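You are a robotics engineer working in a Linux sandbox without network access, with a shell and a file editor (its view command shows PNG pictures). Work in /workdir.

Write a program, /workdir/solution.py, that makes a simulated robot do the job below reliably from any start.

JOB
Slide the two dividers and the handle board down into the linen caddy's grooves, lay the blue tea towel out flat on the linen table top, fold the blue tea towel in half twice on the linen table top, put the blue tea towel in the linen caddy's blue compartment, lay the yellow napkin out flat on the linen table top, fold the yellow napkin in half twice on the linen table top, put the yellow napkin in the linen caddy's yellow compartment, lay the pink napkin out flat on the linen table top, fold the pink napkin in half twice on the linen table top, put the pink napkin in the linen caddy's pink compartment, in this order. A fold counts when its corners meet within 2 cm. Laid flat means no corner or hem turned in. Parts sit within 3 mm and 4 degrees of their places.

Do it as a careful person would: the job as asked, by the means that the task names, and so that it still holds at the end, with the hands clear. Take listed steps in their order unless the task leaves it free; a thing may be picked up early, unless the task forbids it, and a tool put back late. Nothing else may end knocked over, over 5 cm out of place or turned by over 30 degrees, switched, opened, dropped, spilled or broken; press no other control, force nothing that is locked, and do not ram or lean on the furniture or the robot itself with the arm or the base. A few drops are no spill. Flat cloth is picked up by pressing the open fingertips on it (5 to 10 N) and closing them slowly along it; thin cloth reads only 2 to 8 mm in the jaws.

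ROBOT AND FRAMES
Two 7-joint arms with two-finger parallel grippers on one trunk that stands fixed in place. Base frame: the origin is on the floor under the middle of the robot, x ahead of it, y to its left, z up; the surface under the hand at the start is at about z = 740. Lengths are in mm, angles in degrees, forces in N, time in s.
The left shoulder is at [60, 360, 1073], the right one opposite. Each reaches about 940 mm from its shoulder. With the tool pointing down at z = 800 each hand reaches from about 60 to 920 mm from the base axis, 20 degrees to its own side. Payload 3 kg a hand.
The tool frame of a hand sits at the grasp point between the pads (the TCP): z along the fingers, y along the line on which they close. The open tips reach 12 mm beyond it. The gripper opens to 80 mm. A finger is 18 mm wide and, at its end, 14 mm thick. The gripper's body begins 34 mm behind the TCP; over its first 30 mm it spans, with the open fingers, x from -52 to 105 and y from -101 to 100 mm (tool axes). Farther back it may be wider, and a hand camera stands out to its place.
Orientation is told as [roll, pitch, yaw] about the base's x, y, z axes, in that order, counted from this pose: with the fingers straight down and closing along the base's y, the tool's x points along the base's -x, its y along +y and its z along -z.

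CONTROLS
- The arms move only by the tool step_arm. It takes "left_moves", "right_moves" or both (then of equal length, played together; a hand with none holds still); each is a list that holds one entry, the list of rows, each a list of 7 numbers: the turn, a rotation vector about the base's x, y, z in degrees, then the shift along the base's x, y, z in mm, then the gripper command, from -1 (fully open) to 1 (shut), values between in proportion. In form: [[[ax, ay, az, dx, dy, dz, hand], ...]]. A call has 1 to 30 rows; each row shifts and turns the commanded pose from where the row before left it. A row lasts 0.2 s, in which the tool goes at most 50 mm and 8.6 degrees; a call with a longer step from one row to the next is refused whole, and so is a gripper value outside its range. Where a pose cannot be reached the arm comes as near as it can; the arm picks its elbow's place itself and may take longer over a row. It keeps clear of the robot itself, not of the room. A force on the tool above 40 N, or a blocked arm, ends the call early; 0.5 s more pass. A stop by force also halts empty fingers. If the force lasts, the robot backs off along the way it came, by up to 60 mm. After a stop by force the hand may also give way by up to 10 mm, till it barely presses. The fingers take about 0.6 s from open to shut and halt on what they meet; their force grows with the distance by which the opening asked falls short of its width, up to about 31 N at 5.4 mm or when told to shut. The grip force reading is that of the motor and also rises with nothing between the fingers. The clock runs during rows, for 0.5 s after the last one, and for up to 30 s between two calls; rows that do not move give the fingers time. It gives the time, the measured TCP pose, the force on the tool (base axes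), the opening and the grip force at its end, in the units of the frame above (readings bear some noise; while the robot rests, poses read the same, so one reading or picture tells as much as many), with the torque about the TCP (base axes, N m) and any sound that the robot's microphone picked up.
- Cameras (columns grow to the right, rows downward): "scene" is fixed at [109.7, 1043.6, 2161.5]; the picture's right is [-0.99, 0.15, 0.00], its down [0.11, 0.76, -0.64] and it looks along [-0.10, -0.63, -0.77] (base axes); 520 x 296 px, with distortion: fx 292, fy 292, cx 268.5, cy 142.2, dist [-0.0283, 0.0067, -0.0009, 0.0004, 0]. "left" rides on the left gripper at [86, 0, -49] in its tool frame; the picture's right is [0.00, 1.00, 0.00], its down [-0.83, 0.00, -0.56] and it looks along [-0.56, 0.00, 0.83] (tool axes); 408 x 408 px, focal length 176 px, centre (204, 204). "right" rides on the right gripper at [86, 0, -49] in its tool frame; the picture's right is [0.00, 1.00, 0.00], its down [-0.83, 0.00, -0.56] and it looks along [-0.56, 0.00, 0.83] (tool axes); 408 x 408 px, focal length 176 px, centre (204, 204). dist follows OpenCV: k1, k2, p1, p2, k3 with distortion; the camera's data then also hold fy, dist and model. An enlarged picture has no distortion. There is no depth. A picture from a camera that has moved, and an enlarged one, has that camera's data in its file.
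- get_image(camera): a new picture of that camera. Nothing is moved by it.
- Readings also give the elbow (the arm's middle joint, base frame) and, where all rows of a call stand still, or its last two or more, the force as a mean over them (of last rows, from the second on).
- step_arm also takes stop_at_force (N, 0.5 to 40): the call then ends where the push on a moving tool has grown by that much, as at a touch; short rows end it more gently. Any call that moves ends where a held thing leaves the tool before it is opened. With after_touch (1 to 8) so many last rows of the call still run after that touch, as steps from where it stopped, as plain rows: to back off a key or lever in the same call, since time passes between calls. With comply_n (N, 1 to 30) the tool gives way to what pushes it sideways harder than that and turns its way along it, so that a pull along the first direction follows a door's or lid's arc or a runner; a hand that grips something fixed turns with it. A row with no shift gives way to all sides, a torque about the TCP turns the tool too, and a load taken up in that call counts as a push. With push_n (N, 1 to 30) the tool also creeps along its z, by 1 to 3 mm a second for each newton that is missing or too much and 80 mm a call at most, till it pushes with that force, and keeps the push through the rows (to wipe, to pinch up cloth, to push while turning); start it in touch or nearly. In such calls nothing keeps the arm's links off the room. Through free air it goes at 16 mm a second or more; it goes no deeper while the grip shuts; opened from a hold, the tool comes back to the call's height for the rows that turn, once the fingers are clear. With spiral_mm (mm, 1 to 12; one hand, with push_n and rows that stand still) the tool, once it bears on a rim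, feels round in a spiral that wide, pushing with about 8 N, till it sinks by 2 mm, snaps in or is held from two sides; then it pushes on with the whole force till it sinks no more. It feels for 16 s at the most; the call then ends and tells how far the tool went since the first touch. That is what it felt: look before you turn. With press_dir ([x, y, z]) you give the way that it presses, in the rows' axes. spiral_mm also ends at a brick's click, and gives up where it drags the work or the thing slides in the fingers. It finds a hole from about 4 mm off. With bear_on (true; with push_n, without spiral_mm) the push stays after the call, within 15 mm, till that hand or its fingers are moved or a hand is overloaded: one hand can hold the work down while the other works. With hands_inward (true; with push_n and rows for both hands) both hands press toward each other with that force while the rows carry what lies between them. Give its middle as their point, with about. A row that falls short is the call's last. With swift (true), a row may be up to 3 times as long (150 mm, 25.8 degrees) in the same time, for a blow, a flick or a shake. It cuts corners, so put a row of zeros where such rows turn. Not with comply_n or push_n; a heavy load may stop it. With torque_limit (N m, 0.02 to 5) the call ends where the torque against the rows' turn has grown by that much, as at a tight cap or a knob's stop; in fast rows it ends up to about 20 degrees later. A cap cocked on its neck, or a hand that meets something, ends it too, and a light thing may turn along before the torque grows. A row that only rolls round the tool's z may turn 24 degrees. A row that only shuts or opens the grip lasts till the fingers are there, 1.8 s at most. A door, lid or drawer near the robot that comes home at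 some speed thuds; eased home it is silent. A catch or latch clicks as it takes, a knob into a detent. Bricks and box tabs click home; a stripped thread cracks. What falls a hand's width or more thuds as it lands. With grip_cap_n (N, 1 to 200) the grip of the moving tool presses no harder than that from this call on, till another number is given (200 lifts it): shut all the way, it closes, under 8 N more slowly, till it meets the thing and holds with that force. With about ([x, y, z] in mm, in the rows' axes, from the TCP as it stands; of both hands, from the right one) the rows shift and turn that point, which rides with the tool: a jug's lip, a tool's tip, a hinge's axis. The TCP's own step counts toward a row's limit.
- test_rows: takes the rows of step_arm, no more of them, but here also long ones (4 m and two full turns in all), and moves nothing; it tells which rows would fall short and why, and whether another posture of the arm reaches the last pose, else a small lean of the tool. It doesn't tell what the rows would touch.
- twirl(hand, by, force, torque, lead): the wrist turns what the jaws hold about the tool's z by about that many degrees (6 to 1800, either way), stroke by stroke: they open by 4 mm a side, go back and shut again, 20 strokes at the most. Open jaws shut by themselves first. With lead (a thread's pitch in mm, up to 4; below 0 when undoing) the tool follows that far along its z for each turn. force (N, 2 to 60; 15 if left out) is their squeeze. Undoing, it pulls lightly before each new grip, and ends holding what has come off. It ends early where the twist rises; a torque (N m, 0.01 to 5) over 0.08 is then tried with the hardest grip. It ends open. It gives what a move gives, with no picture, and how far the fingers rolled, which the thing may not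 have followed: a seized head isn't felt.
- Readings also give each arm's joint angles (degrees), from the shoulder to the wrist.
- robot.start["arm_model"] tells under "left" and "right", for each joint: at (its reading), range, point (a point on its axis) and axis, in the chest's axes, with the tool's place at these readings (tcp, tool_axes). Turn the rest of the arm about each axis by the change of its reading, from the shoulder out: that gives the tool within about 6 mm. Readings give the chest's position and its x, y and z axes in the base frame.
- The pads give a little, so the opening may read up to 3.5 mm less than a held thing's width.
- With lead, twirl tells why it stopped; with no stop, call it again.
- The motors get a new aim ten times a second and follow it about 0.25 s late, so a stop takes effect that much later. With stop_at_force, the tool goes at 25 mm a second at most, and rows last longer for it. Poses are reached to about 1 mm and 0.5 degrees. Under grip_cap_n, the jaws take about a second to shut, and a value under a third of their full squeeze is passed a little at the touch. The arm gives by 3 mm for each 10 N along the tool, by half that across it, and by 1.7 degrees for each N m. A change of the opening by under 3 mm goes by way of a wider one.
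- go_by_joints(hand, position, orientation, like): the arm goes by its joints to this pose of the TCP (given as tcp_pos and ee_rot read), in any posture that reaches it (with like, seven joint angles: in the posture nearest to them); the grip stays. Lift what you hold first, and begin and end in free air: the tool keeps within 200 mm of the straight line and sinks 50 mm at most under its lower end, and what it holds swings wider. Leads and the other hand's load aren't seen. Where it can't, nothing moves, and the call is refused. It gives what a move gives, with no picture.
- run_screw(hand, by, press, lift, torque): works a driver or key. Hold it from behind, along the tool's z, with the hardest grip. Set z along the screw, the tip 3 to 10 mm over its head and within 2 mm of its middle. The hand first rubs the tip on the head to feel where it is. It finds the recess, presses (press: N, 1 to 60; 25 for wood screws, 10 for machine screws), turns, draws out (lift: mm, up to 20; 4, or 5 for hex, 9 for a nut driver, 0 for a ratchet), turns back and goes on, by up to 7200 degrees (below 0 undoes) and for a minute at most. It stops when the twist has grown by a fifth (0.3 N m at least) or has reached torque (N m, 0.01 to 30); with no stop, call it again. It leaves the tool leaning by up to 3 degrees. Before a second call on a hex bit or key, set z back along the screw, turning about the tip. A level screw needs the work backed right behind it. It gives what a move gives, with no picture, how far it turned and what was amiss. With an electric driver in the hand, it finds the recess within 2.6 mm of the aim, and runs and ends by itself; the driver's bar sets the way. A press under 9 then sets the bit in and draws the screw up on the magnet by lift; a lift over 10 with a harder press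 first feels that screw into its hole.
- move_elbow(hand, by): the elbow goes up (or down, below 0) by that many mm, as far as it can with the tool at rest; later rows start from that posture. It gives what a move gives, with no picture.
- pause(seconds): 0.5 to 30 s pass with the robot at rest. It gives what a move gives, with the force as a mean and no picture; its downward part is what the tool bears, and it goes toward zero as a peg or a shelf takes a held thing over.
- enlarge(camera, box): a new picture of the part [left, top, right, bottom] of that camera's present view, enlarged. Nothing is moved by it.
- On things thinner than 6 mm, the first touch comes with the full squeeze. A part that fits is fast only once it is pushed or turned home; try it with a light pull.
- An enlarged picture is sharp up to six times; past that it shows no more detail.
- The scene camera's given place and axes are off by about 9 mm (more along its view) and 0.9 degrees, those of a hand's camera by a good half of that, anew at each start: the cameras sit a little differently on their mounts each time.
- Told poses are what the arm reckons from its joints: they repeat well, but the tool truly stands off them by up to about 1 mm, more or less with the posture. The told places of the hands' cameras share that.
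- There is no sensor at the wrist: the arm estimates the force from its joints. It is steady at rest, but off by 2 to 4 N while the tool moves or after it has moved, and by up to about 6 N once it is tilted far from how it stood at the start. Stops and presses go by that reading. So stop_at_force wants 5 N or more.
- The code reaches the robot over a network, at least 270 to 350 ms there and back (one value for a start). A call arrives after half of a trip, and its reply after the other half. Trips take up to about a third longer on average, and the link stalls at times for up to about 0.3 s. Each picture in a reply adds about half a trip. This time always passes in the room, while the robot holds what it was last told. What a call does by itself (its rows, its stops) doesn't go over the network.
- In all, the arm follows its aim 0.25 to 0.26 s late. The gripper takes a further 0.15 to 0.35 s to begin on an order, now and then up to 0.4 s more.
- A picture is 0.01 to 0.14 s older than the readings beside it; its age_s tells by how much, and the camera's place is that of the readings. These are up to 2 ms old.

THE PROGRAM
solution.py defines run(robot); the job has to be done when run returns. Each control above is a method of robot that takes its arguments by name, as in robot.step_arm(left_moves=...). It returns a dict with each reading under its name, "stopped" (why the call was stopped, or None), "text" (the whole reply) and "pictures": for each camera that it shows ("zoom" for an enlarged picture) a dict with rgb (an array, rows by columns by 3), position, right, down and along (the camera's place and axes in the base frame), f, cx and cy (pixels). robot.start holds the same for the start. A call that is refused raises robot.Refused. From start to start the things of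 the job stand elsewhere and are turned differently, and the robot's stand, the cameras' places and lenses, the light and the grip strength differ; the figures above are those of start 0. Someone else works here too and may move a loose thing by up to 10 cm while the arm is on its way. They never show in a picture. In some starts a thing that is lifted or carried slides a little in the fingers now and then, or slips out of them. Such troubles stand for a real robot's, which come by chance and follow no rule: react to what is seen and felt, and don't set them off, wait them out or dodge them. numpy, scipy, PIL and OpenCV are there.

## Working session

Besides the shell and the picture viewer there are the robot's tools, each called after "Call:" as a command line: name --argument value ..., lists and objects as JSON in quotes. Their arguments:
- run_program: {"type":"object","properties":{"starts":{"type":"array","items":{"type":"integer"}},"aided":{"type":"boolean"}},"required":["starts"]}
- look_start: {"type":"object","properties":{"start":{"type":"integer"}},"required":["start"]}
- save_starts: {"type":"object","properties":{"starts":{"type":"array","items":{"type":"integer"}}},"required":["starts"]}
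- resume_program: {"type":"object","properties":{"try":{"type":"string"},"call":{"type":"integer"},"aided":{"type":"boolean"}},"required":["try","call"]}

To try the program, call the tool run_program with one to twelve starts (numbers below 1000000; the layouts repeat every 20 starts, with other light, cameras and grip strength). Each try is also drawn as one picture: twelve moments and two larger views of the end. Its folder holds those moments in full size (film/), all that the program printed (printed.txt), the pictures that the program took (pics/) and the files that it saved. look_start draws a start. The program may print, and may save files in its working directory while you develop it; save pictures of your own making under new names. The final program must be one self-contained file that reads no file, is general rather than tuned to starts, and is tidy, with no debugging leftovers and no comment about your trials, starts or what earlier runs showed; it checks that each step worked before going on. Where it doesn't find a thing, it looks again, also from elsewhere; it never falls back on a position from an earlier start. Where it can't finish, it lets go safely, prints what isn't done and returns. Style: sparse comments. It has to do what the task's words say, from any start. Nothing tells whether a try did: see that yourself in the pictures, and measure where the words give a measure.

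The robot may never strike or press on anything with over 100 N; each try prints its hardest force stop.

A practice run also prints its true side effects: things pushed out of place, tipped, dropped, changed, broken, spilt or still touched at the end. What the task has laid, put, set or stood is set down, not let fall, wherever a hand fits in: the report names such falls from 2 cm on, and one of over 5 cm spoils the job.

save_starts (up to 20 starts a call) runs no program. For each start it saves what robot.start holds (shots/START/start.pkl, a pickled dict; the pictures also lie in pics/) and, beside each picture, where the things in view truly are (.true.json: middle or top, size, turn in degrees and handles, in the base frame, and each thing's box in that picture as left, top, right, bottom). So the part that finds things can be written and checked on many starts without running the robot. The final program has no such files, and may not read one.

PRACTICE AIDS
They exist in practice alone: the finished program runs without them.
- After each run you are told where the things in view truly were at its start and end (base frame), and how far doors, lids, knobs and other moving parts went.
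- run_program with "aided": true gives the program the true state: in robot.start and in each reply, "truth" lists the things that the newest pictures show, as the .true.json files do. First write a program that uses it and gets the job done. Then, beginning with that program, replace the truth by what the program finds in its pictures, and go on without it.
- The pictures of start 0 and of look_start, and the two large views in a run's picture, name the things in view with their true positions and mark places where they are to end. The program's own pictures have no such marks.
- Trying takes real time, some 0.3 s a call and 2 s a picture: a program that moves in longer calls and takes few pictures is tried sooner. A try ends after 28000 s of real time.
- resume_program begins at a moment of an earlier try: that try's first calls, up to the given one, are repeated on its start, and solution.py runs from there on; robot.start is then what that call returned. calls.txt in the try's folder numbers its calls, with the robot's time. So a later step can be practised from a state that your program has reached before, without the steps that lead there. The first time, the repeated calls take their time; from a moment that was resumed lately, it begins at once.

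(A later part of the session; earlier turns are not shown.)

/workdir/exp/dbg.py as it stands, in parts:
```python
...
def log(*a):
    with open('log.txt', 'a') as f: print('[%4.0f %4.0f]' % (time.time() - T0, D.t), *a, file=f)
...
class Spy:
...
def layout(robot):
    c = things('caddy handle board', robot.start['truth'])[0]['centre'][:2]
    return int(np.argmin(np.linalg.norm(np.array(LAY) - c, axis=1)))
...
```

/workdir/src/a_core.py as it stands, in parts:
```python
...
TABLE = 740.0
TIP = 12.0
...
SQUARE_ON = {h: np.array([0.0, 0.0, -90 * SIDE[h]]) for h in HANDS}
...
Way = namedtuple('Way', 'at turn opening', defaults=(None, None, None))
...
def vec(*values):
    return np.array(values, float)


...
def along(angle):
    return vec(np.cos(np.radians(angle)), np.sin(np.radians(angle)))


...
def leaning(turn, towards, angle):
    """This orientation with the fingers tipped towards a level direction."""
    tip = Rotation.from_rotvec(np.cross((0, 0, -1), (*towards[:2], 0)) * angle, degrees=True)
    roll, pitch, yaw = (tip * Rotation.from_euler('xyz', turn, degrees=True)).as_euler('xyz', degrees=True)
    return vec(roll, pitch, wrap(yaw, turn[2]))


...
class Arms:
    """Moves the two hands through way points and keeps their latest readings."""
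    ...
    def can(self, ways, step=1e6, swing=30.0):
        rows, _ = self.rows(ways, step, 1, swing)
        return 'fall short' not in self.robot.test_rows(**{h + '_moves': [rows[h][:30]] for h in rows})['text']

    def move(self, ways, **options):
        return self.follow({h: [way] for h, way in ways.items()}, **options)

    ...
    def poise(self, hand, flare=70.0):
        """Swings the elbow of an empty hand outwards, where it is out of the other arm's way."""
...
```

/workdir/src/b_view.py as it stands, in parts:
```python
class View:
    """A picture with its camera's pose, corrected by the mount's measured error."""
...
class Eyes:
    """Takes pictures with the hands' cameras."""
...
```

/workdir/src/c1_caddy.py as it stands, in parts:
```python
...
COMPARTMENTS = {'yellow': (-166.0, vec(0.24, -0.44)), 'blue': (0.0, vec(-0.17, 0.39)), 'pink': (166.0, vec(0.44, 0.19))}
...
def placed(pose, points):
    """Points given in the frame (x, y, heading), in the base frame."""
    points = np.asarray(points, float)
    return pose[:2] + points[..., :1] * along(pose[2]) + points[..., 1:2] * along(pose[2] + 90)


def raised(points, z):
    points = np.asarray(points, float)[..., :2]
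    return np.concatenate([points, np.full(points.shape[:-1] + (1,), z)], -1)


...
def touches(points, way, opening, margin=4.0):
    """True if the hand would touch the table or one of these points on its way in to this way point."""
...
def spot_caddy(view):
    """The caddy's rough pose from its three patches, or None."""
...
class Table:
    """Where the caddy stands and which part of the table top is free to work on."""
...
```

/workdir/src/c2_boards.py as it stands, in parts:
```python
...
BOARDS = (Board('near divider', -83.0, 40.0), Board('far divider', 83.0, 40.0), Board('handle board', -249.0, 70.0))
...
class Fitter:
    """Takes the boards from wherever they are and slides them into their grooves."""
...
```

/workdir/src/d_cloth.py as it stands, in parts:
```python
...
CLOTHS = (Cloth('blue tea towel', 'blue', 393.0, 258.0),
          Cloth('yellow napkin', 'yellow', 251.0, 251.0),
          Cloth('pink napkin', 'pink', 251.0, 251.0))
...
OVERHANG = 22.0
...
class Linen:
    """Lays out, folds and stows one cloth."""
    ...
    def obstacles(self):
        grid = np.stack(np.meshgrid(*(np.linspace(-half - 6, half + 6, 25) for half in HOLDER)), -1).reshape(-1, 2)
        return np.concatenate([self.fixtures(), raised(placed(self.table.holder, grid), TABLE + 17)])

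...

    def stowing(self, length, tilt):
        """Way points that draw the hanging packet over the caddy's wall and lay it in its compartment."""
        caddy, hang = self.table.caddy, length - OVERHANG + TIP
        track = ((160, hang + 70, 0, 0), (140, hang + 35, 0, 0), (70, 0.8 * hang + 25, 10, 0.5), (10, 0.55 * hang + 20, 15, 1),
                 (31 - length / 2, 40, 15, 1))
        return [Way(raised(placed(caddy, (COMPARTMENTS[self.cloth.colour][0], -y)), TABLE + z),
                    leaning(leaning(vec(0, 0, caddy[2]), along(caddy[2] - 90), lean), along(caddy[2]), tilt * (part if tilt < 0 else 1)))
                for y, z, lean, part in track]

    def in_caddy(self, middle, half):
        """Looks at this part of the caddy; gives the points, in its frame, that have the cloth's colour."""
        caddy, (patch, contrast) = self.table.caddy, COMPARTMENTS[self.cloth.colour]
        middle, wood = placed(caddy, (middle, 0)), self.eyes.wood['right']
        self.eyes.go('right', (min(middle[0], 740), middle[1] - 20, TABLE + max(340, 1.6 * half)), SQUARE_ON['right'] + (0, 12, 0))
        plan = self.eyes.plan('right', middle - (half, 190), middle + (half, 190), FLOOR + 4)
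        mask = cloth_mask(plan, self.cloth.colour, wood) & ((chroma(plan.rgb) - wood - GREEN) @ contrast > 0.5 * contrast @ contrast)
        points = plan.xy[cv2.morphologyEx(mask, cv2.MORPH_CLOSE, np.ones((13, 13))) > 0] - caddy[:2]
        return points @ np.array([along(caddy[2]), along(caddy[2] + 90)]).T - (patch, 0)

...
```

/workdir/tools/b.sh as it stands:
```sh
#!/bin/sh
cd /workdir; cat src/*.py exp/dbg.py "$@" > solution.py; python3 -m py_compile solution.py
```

```bash
cd /workdir; grep "look" runs/065_start200/log.txt | tail -17 | cut -c1-80 | head -17; cat tools/fv.py; ls runs/065_start200 | grep "^v0[5-9]"| tr '\n' ' '
```

```text
[3974 1172] look 57 yellow area 1.00 open 0.97
[4015 1188] look 58 yellow area 1.00 open 0.97
[4157 1233] look 59 yellow area 1.01 open 0.97
[4195 1251] look 60 yellow area 1.01 open 0.98
[4317 1296] look 61 yellow area 1.01 open 0.96
[4347 1313] look 62 yellow area 1.01 open 0.98
[4499 1371] look 63 yellow area 1.01 open 0.97
[4537 1389] look 64 yellow area 1.00 open 0.97
[4661 1441] look 65 yellow area 1.01 open 0.98
[4812 1491] look 66 yellow area 1.01 open 0.98
[4854 1509] look 67 yellow area 1.01 open 0.98
[4888 1526] look 68 yellow area 1.00 open 0.97
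[5006 1578] look 69 yellow area 1.01 open 0.98
[5115 1621] look 70 yellow area 1.01 open 0.98
[5244 1669] look 71 yellow area 1.01 open 0.98
[5276 1689] look 72 yellow area 1.00 open 0.99
[5435 1746] look 73 yellow area 1.01 open 0.97
import sys, pickle, glob, re, numpy as np, cv2
# fv.py out run:picnumber ... : raw pictures with the true corners marked
ims = []
for a in sys.argv[2:]:
    d, n = a.split(':'); f = glob.glob(f'runs/{d}*/p{int(n):03d}_*.pkl')[0]; p = pickle.load(open(f, 'rb'))
    im = np.ascontiguousarray(p['rgb'][..., ::-1]); print(f, im.shape, round(p['f']))
    im = cv2.resize(im, (520, 520), interpolation=cv2.INTER_AREA); cv2.putText(im, a, (4, 16), 0, .5, (0, 255, 255), 1); ims.append(im)
while len(ims) % 3: ims.append(0 * ims[0])
cv2.imwrite(sys.argv[1], np.vstack([np.hstack(ims[i:i + 3]) for i in range(0, len(ims), 3)]))
v050.png v051.png v052.png v053.png v054.png v055.png v056.png v057.png v058.png v059.png v060.png v061.png v062.png v063.png v064.png v065.png v066.png v067.png v068.png v069.png v070.png v071.png v072.png v073.png 
```

```bash
cd /workdir; python3 tools/fv.py view/a.png 065_start200:57 065_start200:59 065_start200:63 065_start200:66 065_start200:68 065_start200:72
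```

```text
runs/065_start200/p057_look.pkl (408, 408, 3) 312
runs/065_start200/p059_look.pkl (408, 408, 3) 314
runs/065_start200/p063_look.pkl (408, 408, 3) 312
runs/065_start200/p066_look.pkl (408, 408, 3) 314
runs/065_start200/p068_look.pkl (408, 408, 3) 314
runs/065_start200/p072_look.pkl (408, 408, 3) 314
```

View /workdir/view/a.png

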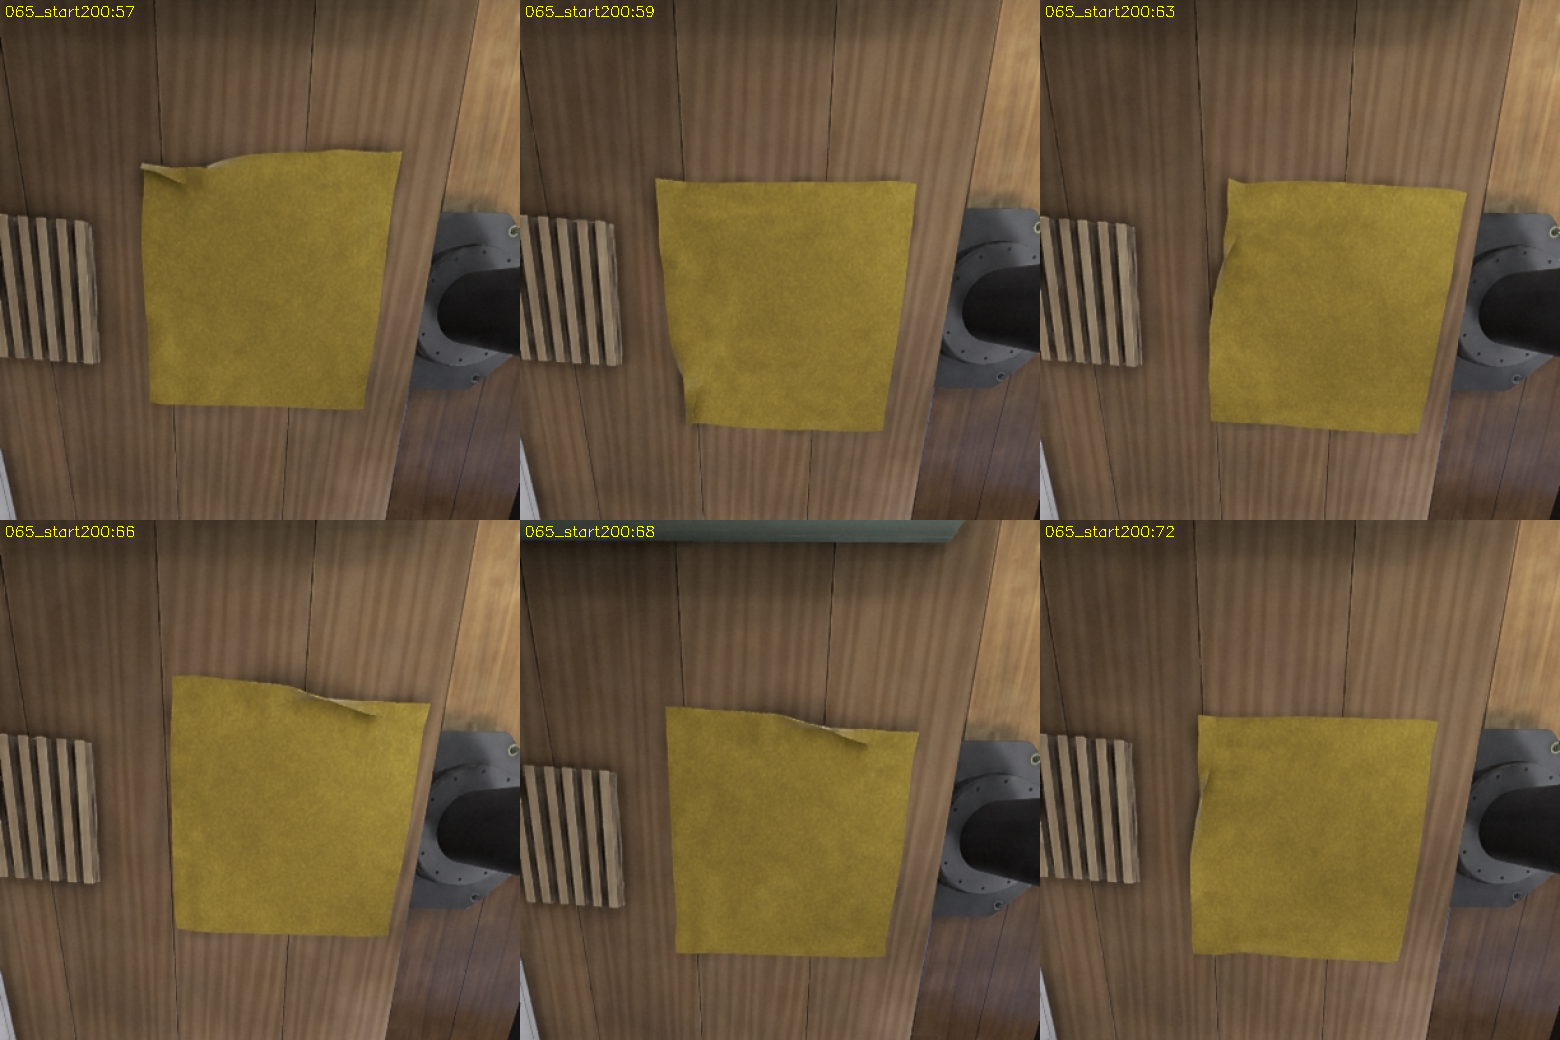

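```bash
cd /workdir; cat exp/k3.py exp/k4.py; cat > exp/r1.py <<'EOF'
def run(robot):
    robot = Spy(robot); L = layout(robot)
    arms = Arms(robot); eyes = Eyes(robot, arms)
    table = Table.__new__(Table); table.arms = arms; table.eyes = eyes
    table.caddy = spot_caddy(View(robot.start['pictures']['right'])); table.front = table.caddy[0] - 297
    fitter = Fitter(arms, eyes, table); fitter.seated = list(BOARDS)
    arms.move({'left': Way((420, 400, 1080), SQUARE_ON['left']), 'right': Way((table.front + 80, max(20, table.right + 140), 900), SQUARE_ON['right'])})
    arms.poise('right', 30)
    log('L', L, table.caddy.round())
    for cloth, length in zip(CLOTHS, (196, 126, 126)):
        lin = Linen(cloth, arms, eyes, table, fitter.obstacles); res = []
        for yaw in (0, 180):
            for tilt in (0, -8, 8, 14, -14, 20, 28):
                r = lin.stowing(length, yaw, tilt)
                t = any(touches(fitter.obstacles(), w, 26) for w in r[-2:])
                res.append(f'{yaw}/{tilt}:' + ('T' if t else 'ok' if arms.can({'right': r}) else 'far'))
        log(cloth.colour, *res)
EOF
python3 - <<'EOF'
import re
p='/workdir/src/d_cloth.py'; s=open(p).read()
old=s[s.index("    def stowing(self"):s.index("    def in_caddy")]
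new='''    def stowing(self, length, yaw, tilt):
        """Way points that draw the hanging packet over the caddy's wall and lay it in its compartment."""
        caddy, hang = self.table.caddy, length - OVERHANG + TIP
        track = ((160, hang + 70, 0, 0), (140, hang + 35, 0, 0), (70, 0.8 * hang + 25, 10, 0.5), (10, 0.55 * hang + 20, 15, 1),
                 (31 - length / 2, 41, np.interp(length, (126, 196), (10, 15)), 1))
        return [Way(raised(placed(caddy, (COMPARTMENTS[self.cloth.colour][0], -y)), TABLE + z),
                    leaning(leaning(vec(0, 0, caddy[2] + yaw), along(caddy[2] - 90), lean), along(caddy[2]), tilt * (part if tilt < 0 else 1)))
                for y, z, lean, part in track]

'''
s=s.replace(old,new); open(p,'w').write(s)
EOF
tools/b.sh exp/r1.py
```

```text
def dump_boards(a, e, T, F, truth):
    ts = sorted([t for t in truth if 'board' in t['name'] or 'div' in t['name']], key=lambda t: t['centre'][0])
    T.holder = vec(*ts[1]['centre'][:2], wrap(ts[1]['yaw'] + 90, 0, 180))
    a.move({'left': a.make_room('left', 150)})
    for t, b in zip(ts, BOARDS):
        place = vec(*t['centre'][:2], t['yaw']); h = 'right'
        for lean in (0, 6, 12, 18):
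            hold = F.hold_at(h, place, IN_HOLDER, b.height - 7, lean, 20); up = Way(hold.at - tool_axes(hold.turn)[:, 2] * 30 + (0, 0, 70), hold.turn, 28)
            if a.can({h: [up, hold]}): break
        a.follow({h: [up, Way(hold.at - tool_axes(hold.turn)[:, 2] * 30), hold, Way(), Way(opening=SHUT)]}, step=30)
        a.follow({h: [Way(hold.at + (0, 0, 40)), Way(hold.at + (-40, 0, 140)), Way((400, T.right - 450, 900), SQUARE_ON[h]), Way(opening=40)]})
def dump_cloth(a, T, truth, cloth):
    c = vec(*things(cloth.name, truth)[0]['centre']); h = 'left' if cloth is CLOTHS[1] else 'right'
    a.travel({h: Way((*c[:2], 860), vec(0, 0, 0), 80)}); a.move({h: Way((*c[:2], 758))}); a.grip([h], SHUT); a.shift([h], (0, 0, 300))
    a.move({h: Way((max(300, T.front - 200), -SIDE[h] * -700 if h == 'left' else T.right - 480, 1050), SQUARE_ON[h])}); a.grip([h], 80)
def run(robot):
    robot = Spy(robot); D.cap = CAP; k = layout(robot); which = WHICH(k); log('layout', k); truth = robot.start['truth']
    a = Arms(robot); e = Eyes(robot, a)
    try:
        T = Table(a, e); F = Fitter(a, e, T); dump_boards(a, e, T, F, truth)
        for c in CLOTHS[:which]: dump_cloth(a, T, truth, c)
        Linen(CLOTHS[which], a, e, T, F.obstacles).put_away()
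    except Failed as f: log('FAILED', f)
    except Exception:
        import traceback; log(traceback.format_exc()[-700:])
    log('END')
CAP = 560; WHICH = lambda k: {9: 0, 10: 2, 1: 1, 4: 2, 13: 1, 5: 0, 2: 0, 0: 1, 15: 2, 11: 0, 7: 2, 3: 1}[k]
```

Call:
run_program --starts '[10,12,9,4,5,15]' --aided true

```text
start 10: the program ran to its end; ended at 12 s after 25 calls; force stops 0; side effects: none; picture: runs/066_start10/film.png
truly, at the start (base frame, mm): caddy handle board middle [865.0, -122.0, 780.0], turned -88.0 degrees; white divider middle [789.0, -124.0, 765.0], turned -88.0 degrees; white divider middle [827.0, -123.0, 765.0], turned -88.0 degrees; blue tea towel middle [650.0, 6.0, 756.0], its own corners [[615.0, 61.0, 741.0], [532.0, -31.0, 741.0], [728.0, -36.0, 741.0], [672.0, 133.0, 741.0]], 41% lying open; linen table top top [774.0, -11.0, 740.0], turned -90.0 degrees; linen caddy's blue compartment top [726.0, -395.0, 748.0], turned -90.0 degrees; yellow napkin middle [543.0, 402.0, 755.0], its own corners [[449.0, 477.0, 742.0], [441.0, 372.0, 741.0], [556.0, 316.0, 741.0], [667.0, 415.0, 746.0]], 36% lying open; linen caddy's yellow compartment top [560.0, -395.0, 748.0], turned -90.0 degrees; pink napkin middle [783.0, 343.0, 756.0], its own corners [[772.0, 457.0, 742.0], [792.0, 372.0, 741.0], [817.0, 223.0, 741.0], [707.0, 372.0, 741.0]], 36% lying open; linen caddy's pink compartment top [892.0, -395.0, 748.0], turned -90.0 degrees; linen caddy middle [726.0, -395.0, 779.0], turned -90.0 degrees; slotted holder middle [827.0, -123.0, 748.0], turned -88.0 degrees; caddy leaflet middle [1018.0, 50.0, 873.0], turned -90.0 degrees
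truly, at the end (base frame, mm): caddy handle board middle [865.0, -122.0, 780.0], turned -88.0 degrees; white divider middle [789.0, -124.0, 765.0], turned -88.0 degrees; white divider middle [827.0, -123.0, 765.0], turned -88.0 degrees; blue tea towel middle [650.0, 6.0, 756.0], its own corners [[615.0, 61.0, 741.0], [532.0, -31.0, 741.0], [728.0, -36.0, 741.0], [672.0, 133.0, 741.0]], 41% lying open; linen table top top [774.0, -11.0, 740.0], turned -90.0 degrees; linen caddy's blue compartment top [726.0, -395.0, 748.0], turned -90.0 degrees; yellow napkin middle [543.0, 402.0, 755.0], its own corners [[449.0, 477.0, 742.0], [441.0, 372.0, 741.0], [556.0, 316.0, 741.0], [667.0, 415.0, 746.0]], 36% lying open; linen caddy's yellow compartment top [560.0, -395.0, 748.0], turned -90.0 degrees; pink napkin middle [783.0, 343.0, 756.0], its own corners [[772.0, 457.0, 742.0], [792.0, 372.0, 741.0], [817.0, 223.0, 741.0], [707.0, 372.0, 741.0]], 36% lying open; linen caddy's pink compartment top [892.0, -395.0, 748.0], turned -90.0 degrees; slotted holder middle [827.0, -123.0, 748.0], turned -88.0 degrees

start 12: the program ran to its end; ended at 13 s after 25 calls; force stops 0; side effects: none; picture: runs/066_start12/film.png
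truly, at the start (base frame, mm): caddy handle board middle [809.0, -129.0, 780.0], turned -89.0 degrees; white divider middle [733.0, -130.0, 765.0], turned -89.0 degrees; white divider middle [771.0, -129.0, 765.0], turned -89.0 degrees; blue tea towel middle [599.0, -43.0, 756.0], its own corners [[565.0, 11.0, 741.0], [482.0, -81.0, 741.0], [677.0, -85.0, 741.0], [622.0, 83.0, 741.0]], 40% lying open; linen table top top [724.0, -61.0, 740.0], turned -90.0 degrees; linen caddy's blue compartment top [676.0, -445.0, 748.0], turned -90.0 degrees; yellow napkin middle [510.0, 319.0, 757.0], its own corners [[474.0, 431.0, 745.0], [403.0, 336.0, 741.0], [508.0, 229.0, 741.0], [613.0, 295.0, 742.0]], 31% lying open; linen caddy's yellow compartment top [510.0, -445.0, 748.0], turned -90.0 degrees; pink napkin middle [794.0, 289.0, 755.0], its own corners [[783.0, 414.0, 741.0], [816.0, 351.0, 741.0], [825.0, 149.0, 741.0], [716.0, 304.0, 741.0]], 37% lying open; linen caddy's pink compartment top [842.0, -445.0, 748.0], turned -90.0 degrees; linen caddy middle [676.0, -445.0, 779.0], turned -90.0 degrees; slotted holder middle [771.0, -129.0, 748.0], turned -89.0 degrees
truly, at the end (base frame, mm): caddy handle board middle [809.0, -129.0, 780.0], turned -89.0 degrees; white divider middle [733.0, -130.0, 765.0], turned -89.0 degrees; white divider middle [771.0, -129.0, 765.0], turned -89.0 degrees; blue tea towel middle [599.0, -43.0, 756.0], its own corners [[565.0, 11.0, 741.0], [482.0, -81.0, 741.0], [677.0, -85.0, 741.0], [622.0, 83.0, 741.0]], 40% lying open; linen table top top [724.0, -61.0, 740.0], turned -90.0 degrees; linen caddy's blue compartment top [676.0, -445.0, 748.0], turned -90.0 degrees; yellow napkin middle [510.0, 319.0, 757.0], its own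 corners [[474.0, 431.0, 745.0], [403.0, 336.0, 741.0], [508.0, 229.0, 741.0], [613.0, 295.0, 742.0]], 31% lying open; linen caddy's yellow compartment top [510.0, -445.0, 748.0], turned -90.0 degrees; pink napkin middle [794.0, 289.0, 755.0], its own corners [[783.0, 414.0, 741.0], [816.0, 351.0, 741.0], [825.0, 149.0, 741.0], [716.0, 304.0, 741.0]], 37% lying open; linen caddy's pink compartment top [842.0, -445.0, 748.0], turned -90.0 degrees; slotted holder middle [771.0, -129.0, 748.0], turned -89.0 degrees

start 9: the program ran to its end; ended at 13 s after 25 calls; force stops 0; side effects: none; picture: runs/066_start9/film.png
truly, at the start (base frame, mm): caddy handle board middle [671.0, 31.0, 780.0], turned -88.0 degrees; white divider middle [595.0, 29.0, 765.0], turned -88.0 degrees; white divider middle [633.0, 30.0, 765.0], turned -88.0 degrees; blue tea towel middle [450.0, 156.0, 756.0], its own corners [[415.0, 211.0, 741.0], [332.0, 119.0, 741.0], [528.0, 114.0, 741.0], [472.0, 283.0, 741.0]], 41% lying open; linen table top top [574.0, 139.0, 740.0], turned -90.0 degrees; linen caddy's blue compartment top [526.0, -245.0, 748.0], turned -90.0 degrees; yellow napkin middle [358.0, 530.0, 757.0], its own corners [[260.0, 586.0, 741.0], [297.0, 460.0, 741.0], [402.0, 467.0, 741.0], [465.0, 592.0, 746.0]], 32% lying open; linen caddy's yellow compartment top [360.0, -245.0, 748.0], turned -90.0 degrees; pink napkin middle [623.0, 498.0, 756.0], its own corners [[675.0, 605.0, 753.0], [643.0, 554.0, 741.0], [635.0, 372.0, 741.0], [568.0, 532.0, 741.0]], 29% lying open; linen caddy's pink compartment top [692.0, -245.0, 748.0], turned -90.0 degrees; slotted holder middle [633.0, 30.0, 748.0], turned -88.0 degrees; caddy leaflet middle [818.0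, 200.0, 873.0], turned -90.0 degrees; linen caddy middle [526.0, -245.0, 779.0], turned -90.0 degrees
truly, at the end (base frame, mm): caddy handle board middle [671.0, 31.0, 780.0], turned -88.0 degrees; white divider middle [595.0, 29.0, 765.0], turned -88.0 degrees; white divider middle [633.0, 30.0, 765.0], turned -88.0 degrees; blue tea towel middle [450.0, 156.0, 756.0], its own corners [[415.0, 211.0, 741.0], [332.0, 119.0, 741.0], [528.0, 114.0, 741.0], [472.0, 283.0, 741.0]], 41% lying open; linen table top top [574.0, 139.0, 740.0], turned -90.0 degrees; linen caddy's blue compartment top [526.0, -245.0, 748.0], turned -90.0 degrees; yellow napkin middle [358.0, 530.0, 757.0], its own corners [[260.0, 586.0, 741.0], [297.0, 460.0, 741.0], [402.0, 467.0, 741.0], [465.0, 592.0, 746.0]], 32% lying open; pink napkin middle [623.0, 498.0, 756.0], its own corners [[675.0, 605.0, 753.0], [643.0, 554.0, 741.0], [635.0, 372.0, 741.0], [568.0, 532.0, 741.0]], 29% lying open; linen caddy's pink compartment top [692.0, -245.0, 748.0], turned -90.0 degrees; slotted holder middle [633.0, 30.0, 748.0], turned -88.0 degrees; linen caddy middle [526.0, -245.0, 779.0], turned -90.0 degrees

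start 4: the program ran to its end; ended at 12 s after 25 calls; force stops 0; side effects: none; picture: runs/066_start4/film.png
truly, at the start (base frame, mm): caddy handle board middle [771.0, -183.0, 780.0], turned -86.0 degrees; white divider middle [695.0, -189.0, 765.0], turned -86.0 degrees; white divider middle [733.0, -186.0, 765.0], turned -86.0 degrees; blue tea towel middle [549.0, -93.0, 756.0], its own corners [[515.0, -39.0, 741.0], [432.0, -131.0, 741.0], [628.0, -136.0, 741.0], [572.0, 33.0, 741.0]], 41% lying open; linen table top top [674.0, -111.0, 740.0], turned -90.0 degrees; linen caddy's blue compartment top [626.0, -495.0, 748.0], turned -90.0 degrees; yellow napkin middle [477.0, 221.0, 757.0], its own corners [[418.0, 307.0, 741.0], [379.0, 180.0, 741.0], [504.0, 147.0, 741.0], [598.0, 246.0, 741.0]], 31% lying open; linen caddy's yellow compartment top [460.0, -495.0, 748.0], turned -90.0 degrees; pink napkin middle [741.0, 259.0, 757.0], its own corners [[762.0, 384.0, 769.0], [744.0, 314.0, 741.0], [786.0, 149.0, 741.0], [654.0, 245.0, 741.0]], 32% lying open; linen caddy's pink compartment top [792.0, -495.0, 748.0], turned -90.0 degrees; linen caddy middle [626.0, -495.0, 779.0], turned -90.0 degrees; slotted holder middle [733.0, -186.0, 748.0], turned -86.0 degrees
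truly, at the end (base frame, mm): caddy handle board middle [771.0, -183.0, 780.0], turned -86.0 degrees; white divider middle [695.0, -189.0, 765.0], turned -86.0 degrees; white divider middle [733.0, -186.0, 765.0], turned -86.0 degrees; blue tea towel middle [549.0, -93.0, 756.0], its own corners [[515.0, -39.0, 741.0], [432.0, -131.0, 741.0], [628.0, -136.0, 741.0], [572.0, 33.0, 741.0]], 41% lying open; linen table top top [674.0, -111.0, 740.0], turned -90.0 degrees; linen caddy's blue compartment top [626.0, -495.0, 748.0], turned -90.0 degrees; yellow napkin middle [477.0, 221.0, 757.0], its own corners [[418.0, 307.0, 741.0], [379.0, 180.0, 741.0], [504.0, 147.0, 741.0], [598.0, 246.0, 741.0]], 31% lying open; linen caddy's yellow compartment top [460.0, -495.0, 748.0], turned -90.0 degrees; pink napkin middle [741.0, 259.0, 757.0], its own corners [[762.0, 384.0, 769.0], [744.0, 314.0, 741.0], [786.0, 149.0, 741.0], [654.0, 245.0, 741.0]], 32% lying open; linen caddy's pink compartment top [792.0, -495.0, 748.0], turned -90.0 degrees; slotted holder middle [733.0, -186.0, 748.0], turned -86.0 degrees

start 5: the program ran to its end; ended at 12 s after 25 calls; force stops 0; side effects: none; picture: runs/066_start5/film.png
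truly, at the start (base frame, mm): caddy handle board middle [824.0, -4.0, 780.0], turned -82.0 degrees; white divider middle [749.0, -14.0, 765.0], turned -82.0 degrees; white divider middle [786.0, -9.0, 765.0], turned -82.0 degrees; blue tea towel middle [600.0, 106.0, 756.0], its own corners [[565.0, 161.0, 741.0], [482.0, 69.0, 741.0], [678.0, 64.0, 741.0], [622.0, 233.0, 741.0]], 41% lying open; linen table top top [724.0, 89.0, 740.0], turned -90.0 degrees; linen caddy's blue compartment top [676.0, -295.0, 748.0], turned -90.0 degrees; yellow napkin middle [511.0, 472.0, 757.0], its own corners [[441.0, 556.0, 744.0], [425.0, 431.0, 741.0], [554.0, 401.0, 741.0], [628.0, 495.0, 741.0]], 29% lying open; linen caddy's yellow compartment top [510.0, -295.0, 748.0], turned -90.0 degrees; pink napkin middle [765.0, 453.0, 756.0], its own corners [[762.0, 580.0, 741.0], [782.0, 491.0, 741.0], [805.0, 321.0, 741.0], [706.0, 458.0, 744.0]], 39% lying open; linen caddy's pink compartment top [842.0, -295.0, 748.0], turned -90.0 degrees; linen caddy middle [676.0, -295.0, 779.0], turned -90.0 degrees; slotted holder middle [786.0, -9.0, 748.0], turned -82.0 degrees
truly, at the end (base frame, mm): caddy handle board middle [824.0, -4.0, 780.0], turned -82.0 degrees; white divider middle [749.0, -14.0, 765.0], turned -82.0 degrees; white divider middle [786.0, -9.0, 765.0], turned -82.0 degrees; blue tea towel middle [600.0, 106.0, 756.0], its own corners [[565.0, 161.0, 741.0], [482.0, 69.0, 741.0], [678.0, 64.0, 741.0], [622.0, 233.0, 741.0]], 41% lying open; linen table top top [724.0, 89.0, 740.0], turned -90.0 degrees; linen caddy's blue compartment top [676.0, -295.0, 748.0], turned -90.0 degrees; yellow napkin middle [511.0, 472.0, 757.0], its own corners [[441.0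, 556.0, 744.0], [425.0, 431.0, 741.0], [554.0, 401.0, 741.0], [628.0, 495.0, 741.0]], 29% lying open; linen caddy's yellow compartment top [510.0, -295.0, 748.0], turned -90.0 degrees; pink napkin middle [765.0, 453.0, 756.0], its own corners [[762.0, 580.0, 741.0], [782.0, 491.0, 741.0], [805.0, 321.0, 741.0], [706.0, 458.0, 744.0]], 39% lying open; linen caddy's pink compartment top [842.0, -295.0, 748.0], turned -90.0 degrees; slotted holder middle [786.0, -9.0, 748.0], turned -82.0 degrees; linen caddy middle [676.0, -295.0, 779.0], turned -90.0 degrees

start 15: the program ran to its end; ended at 11 s after 25 calls; force stops 0; side effects: none; picture: runs/066_start15/film.png
truly, at the start (base frame, mm): caddy handle board middle [720.0, -61.0, 780.0], turned -102.0 degrees; white divider middle [645.0, -46.0, 765.0], turned -102.0 degrees; white divider middle [683.0, -53.0, 765.0], turned -102.0 degrees; blue tea towel middle [500.0, 7.0, 756.0], its own corners [[465.0, 61.0, 741.0], [382.0, -31.0, 741.0], [578.0, -35.0, 741.0], [522.0, 133.0, 741.0]], 41% lying open; linen table top top [624.0, -11.0, 740.0], turned -90.0 degrees; linen caddy's blue compartment top [576.0, -395.0, 748.0], turned -90.0 degrees; yellow napkin middle [412.0, 362.0, 758.0], its own corners [[324.0, 442.0, 748.0], [313.0, 318.0, 741.0], [448.0, 287.0, 743.0], [525.0, 413.0, 742.0]], 33% lying open; linen caddy's yellow compartment top [410.0, -395.0, 748.0], turned -90.0 degrees; pink napkin middle [631.0, 362.0, 754.0], its own corners [[635.0, 485.0, 741.0], [650.0, 412.0, 741.0], [630.0, 211.0, 744.0], [554.0, 392.0, 741.0]], 41% lying open; linen caddy's pink compartment top [742.0, -395.0, 748.0], turned -90.0 degrees; linen caddy middle [576.0, -395.0, 779.0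], turned -90.0 degrees; slotted holder middle [683.0, -53.0, 748.0], turned -102.0 degrees; caddy leaflet middle [868.0, 50.0, 873.0], turned -90.0 degrees
truly, at the end (base frame, mm): caddy handle board middle [720.0, -61.0, 780.0], turned -102.0 degrees; white divider middle [645.0, -46.0, 765.0], turned -102.0 degrees; white divider middle [683.0, -53.0, 765.0], turned -102.0 degrees; blue tea towel middle [500.0, 7.0, 756.0], its own corners [[465.0, 61.0, 741.0], [382.0, -31.0, 741.0], [578.0, -35.0, 741.0], [522.0, 133.0, 741.0]], 41% lying open; linen table top top [624.0, -11.0, 740.0], turned -90.0 degrees; yellow napkin middle [412.0, 362.0, 758.0], its own corners [[324.0, 442.0, 748.0], [313.0, 318.0, 741.0], [448.0, 287.0, 743.0], [525.0, 413.0, 742.0]], 33% lying open; pink napkin middle [631.0, 362.0, 754.0], its own corners [[635.0, 485.0, 741.0], [650.0, 412.0, 741.0], [630.0, 211.0, 744.0], [554.0, 392.0, 741.0]], 41% lying open; slotted holder middle [683.0, -53.0, 748.0], turned -102.0 degrees
```

```bash
cd /workdir; cat runs/066_*/log.txt | cut -c12-
```

```text
 L 10 [ 740. -392.   -2.]
 blue 0/0:ok 0/-8:ok 0/8:ok 0/14:ok 0/-14:ok 0/20:T 0/28:T 180/0:ok 180/-8:ok 180/8:ok 180/14:ok 180/-14:ok 180/20:T 180/28:T
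 yellow 0/0:T 0/-8:ok 0/8:T 0/14:T 0/-14:ok 0/20:T 0/28:T 180/0:ok 180/-8:ok 180/8:ok 180/14:ok 180/-14:ok 180/20:T 180/28:T
 pink 0/0:far 0/-8:far 0/8:far 0/14:far 0/-14:far 0/20:T 0/28:T 180/0:T 180/-8:T 180/8:far 180/14:far 180/-14:T 180/20:T 180/28:T
 L 12 [ 680. -436.   -2.]
 blue 0/0:ok 0/-8:ok 0/8:ok 0/14:ok 0/-14:ok 0/20:T 0/28:T 180/0:ok 180/-8:ok 180/8:ok 180/14:ok 180/-14:ok 180/20:T 180/28:T
 yellow 0/0:T 0/-8:ok 0/8:T 0/14:T 0/-14:ok 0/20:T 0/28:T 180/0:ok 180/-8:ok 180/8:ok 180/14:ok 180/-14:ok 180/20:T 180/28:T
 pink 0/0:far 0/-8:far 0/8:ok 0/14:ok 0/-14:far 0/20:T 0/28:T 180/0:T 180/-8:T 180/8:ok 180/14:ok 180/-14:T 180/20:T 180/28:T
 L 15 [ 568. -384.    2.]
 blue 0/0:ok 0/-8:ok 0/8:ok 0/14:ok 0/-14:ok 0/20:T 0/28:T 180/0:ok 180/-8:ok 180/8:ok 180/14:ok 180/-14:ok 180/20:T 180/28:T
 yellow 0/0:T 0/-8:ok 0/8:T 0/14:T 0/-14:ok 0/20:T 0/28:T 180/0:ok 180/-8:ok 180/8:ok 180/14:ok 180/-14:ok 180/20:T 180/28:T
 pink 0/0:ok 0/-8:ok 0/8:ok 0/14:ok 0/-14:ok 0/20:T 0/28:T 180/0:T 180/-8:T 180/8:ok 180/14:ok 180/-14:T 180/20:T 180/28:T
 L 4 [ 628. -496.    2.]
 blue 0/0:ok 0/-8:ok 0/8:ok 0/14:ok 0/-14:ok 0/20:T 0/28:T 180/0:ok 180/-8:ok 180/8:ok 180/14:ok 180/-14:ok 180/20:T 180/28:T
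 yellow 0/0:T 0/-8:ok 0/8:T 0/14:T 0/-14:ok 0/20:T 0/28:T 180/0:ok 180/-8:ok 180/8:ok 180/14:ok 180/-14:ok 180/20:T 180/28:T
 pink 0/0:ok 0/-8:ok 0/8:ok 0/14:ok 0/-14:ok 0/20:T 0/28:T 180/0:T 180/-8:T 180/8:ok 180/14:ok 180/-14:T 180/20:T 180/28:T
 L 5 [ 680. -296.    2.]
 blue 0/0:ok 0/-8:ok 0/8:ok 0/14:ok 0/-14:ok 0/20:T 0/28:T 180/0:ok 180/-8:ok 180/8:ok 180/14:ok 180/-14:ok 180/20:T 180/28:T
 yellow 0/0:T 0/-8:ok 0/8:T 0/14:T 0/-14:ok 0/20:T 0/28:T 180/0:ok 180/-8:ok 180/8:ok 180/14:ok 180/-14:ok 180/20:T 180/28:T
 pink 0/0:ok 0/-8:far 0/8:ok 0/14:ok 0/-14:far 0/20:T 0/28:T 180/0:T 180/-8:T 180/8:ok 180/14:ok 180/-14:T 180/20:T 180/28:T
 L 9 [ 528. -248.    2.]
 blue 0/0:ok 0/-8:ok 0/8:ok 0/14:ok 0/-14:ok 0/20:T 0/28:T 180/0:ok 180/-8:ok 180/8:ok 180/14:ok 180/-14:ok 180/20:T 180/28:T
 yellow 0/0:T 0/-8:ok 0/8:T 0/14:T 0/-14:ok 0/20:T 0/28:T 180/0:ok 180/-8:ok 180/8:far 180/14:far 180/-14:ok 180/20:T 180/28:T
 pink 0/0:ok 0/-8:ok 0/8:ok 0/14:ok 0/-14:ok 0/20:T 0/28:T 180/0:T 180/-8:T 180/8:ok 180/14:ok 180/-14:T 180/20:T 180/28:T
```

```bash
cd /workdir; python3 - <<'EOF'
p='/workdir/src/d_cloth.py'; s=open(p).read()
old=s[s.index("    def stowing(self"):s.index("    def in_caddy")]
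new='''    def stowing(self, length, yaw, tilt):
        """Way points that draw the hanging packet over the caddy's wall and lay it in its compartment."""
        caddy, hang = self.table.caddy, length - OVERHANG + TIP
        x, final = COMPARTMENTS[self.cloth.colour][0] - max(tilt, 0) / 4, np.interp(length, (126, 196), (10 - max(tilt - 14, 0) / 2, 15))
        track = ((160, hang + 70, 0, 0), (140, hang + 35, 0, 0), (70, 0.8 * hang + 25, 10, 0.5), (10, 0.55 * hang + 20, 15, 1),
                 (31 - length / 2, 41, final, 1))
        return [Way(raised(placed(caddy, (x, -y)), TABLE + z),
                    leaning(leaning(vec(0, 0, caddy[2] + yaw), along(caddy[2] - 90), lean), along(caddy[2]), tilt * (part if tilt < 0 else 1)))
                for y, z, lean, part in track]

'''
s=s.replace(old,new); open(p,'w').write(s)
EOF
cat > exp/r1.py <<'EOF'
def run(robot):
    robot = Spy(robot); L = layout(robot)
    arms = Arms(robot); eyes = Eyes(robot, arms)
    table = Table.__new__(Table); table.arms = arms; table.eyes = eyes
    table.caddy = vec(726, -395, 0); table.front = table.caddy[0] - 297
    fitter = Fitter(arms, eyes, table); fitter.seated = list(BOARDS)
    arms.move({'left': Way((420, 400, 1080), SQUARE_ON['left']), 'right': Way((table.front + 80, max(20, table.right + 140), 900), SQUARE_ON['right'])})
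    arms.poise('right', 30)
    lin = Linen(CLOTHS[2], arms, eyes, table, fitter.obstacles)
    for x in (726, 746, 776):
        table.caddy[0] = x; res = []
        for yaw in (0, 180):
            for tilt in (8, 14, 20, 26, 32):
                r = lin.stowing(126, yaw, tilt)
                t = any(touches(fitter.obstacles(), w, 26) for w in r[-2:])
                res.append(f'{yaw}/{tilt}:' + 'T' * t + ''.join('+' if arms.can({'right': [w]}) else '-' for w in r))
        log(x, *res)
EOF
tools/b.sh exp/r1.py
```

```text
(no output)
```

Call:
run_program --starts '[10]' --aided true

```text
start 10: the program ran to its end; ended at 50 s after 151 calls; force stops 0; side effects: none; picture: runs/067_start10/film.png
truly, at the start (base frame, mm): caddy handle board middle [865.0, -122.0, 780.0], turned -88.0 degrees; white divider middle [789.0, -124.0, 765.0], turned -88.0 degrees; white divider middle [827.0, -123.0, 765.0], turned -88.0 degrees; blue tea towel middle [650.0, 6.0, 756.0], its own corners [[615.0, 61.0, 741.0], [532.0, -31.0, 741.0], [728.0, -36.0, 741.0], [672.0, 133.0, 741.0]], 41% lying open; linen table top top [774.0, -11.0, 740.0], turned -90.0 degrees; linen caddy's blue compartment top [726.0, -395.0, 748.0], turned -90.0 degrees; yellow napkin middle [543.0, 402.0, 755.0], its own corners [[449.0, 477.0, 742.0], [441.0, 372.0, 741.0], [556.0, 316.0, 741.0], [667.0, 415.0, 746.0]], 36% lying open; linen caddy's yellow compartment top [560.0, -395.0, 748.0], turned -90.0 degrees; pink napkin middle [783.0, 343.0, 756.0], its own corners [[772.0, 457.0, 742.0], [792.0, 372.0, 741.0], [817.0, 223.0, 741.0], [707.0, 372.0, 741.0]], 36% lying open; linen caddy's pink compartment top [892.0, -395.0, 748.0], turned -90.0 degrees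; linen caddy middle [726.0, -395.0, 779.0], turned -90.0 degrees; slotted holder middle [827.0, -123.0, 748.0], turned -88.0 degrees; caddy leaflet middle [1018.0, 50.0, 873.0], turned -90.0 degrees
truly, at the end (base frame, mm): caddy handle board middle [865.0, -122.0, 780.0], turned -88.0 degrees; white divider middle [789.0, -124.0, 765.0], turned -88.0 degrees; white divider middle [827.0, -123.0, 765.0], turned -88.0 degrees; blue tea towel middle [650.0, 6.0, 756.0], its own corners [[615.0, 61.0, 741.0], [532.0, -31.0, 741.0], [728.0, -36.0, 741.0], [672.0, 133.0, 741.0]], 41% lying open; linen table top top [774.0, -11.0, 740.0], turned -90.0 degrees; linen caddy's blue compartment top [726.0, -395.0, 748.0], turned -90.0 degrees; yellow napkin middle [543.0, 402.0, 755.0], its own corners [[449.0, 477.0, 742.0], [441.0, 372.0, 741.0], [556.0, 316.0, 741.0], [667.0, 415.0, 746.0]], 36% lying open; linen caddy's yellow compartment top [560.0, -395.0, 748.0], turned -90.0 degrees; pink napkin middle [783.0, 343.0, 756.0], its own corners [[772.0, 457.0, 742.0], [792.0, 372.0, 741.0], [817.0, 223.0, 741.0], [707.0, 372.0, 741.0]], 36% lying open; linen caddy's pink compartment top [892.0, -395.0, 748.0], turned -90.0 degrees; slotted holder middle [827.0, -123.0, 748.0], turned -88.0 degrees
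```

```bash
cd /workdir; cat runs/067_*/log.txt | cut -c12-
```

```text
 726 0/8:--+++ 0/14:+++++ 0/20:+++++ 0/26:T+++++ 0/32:T+++++ 180/8:--++- 180/14:+++++ 180/20:+++++ 180/26:+++++ 180/32:+++++
 746 0/8:----- 0/14:--++- 0/20:+++++ 0/26:T+++++ 0/32:T+++++ 180/8:----- 180/14:--++- 180/20:+++++ 180/26:+++++ 180/32:+++++
 776 0/8:----- 0/14:----- 0/20:----- 0/26:T--+++ 0/32:T+++++ 180/8:----- 180/14:----- 180/20:----- 180/26:--+++ 180/32:+++++
```

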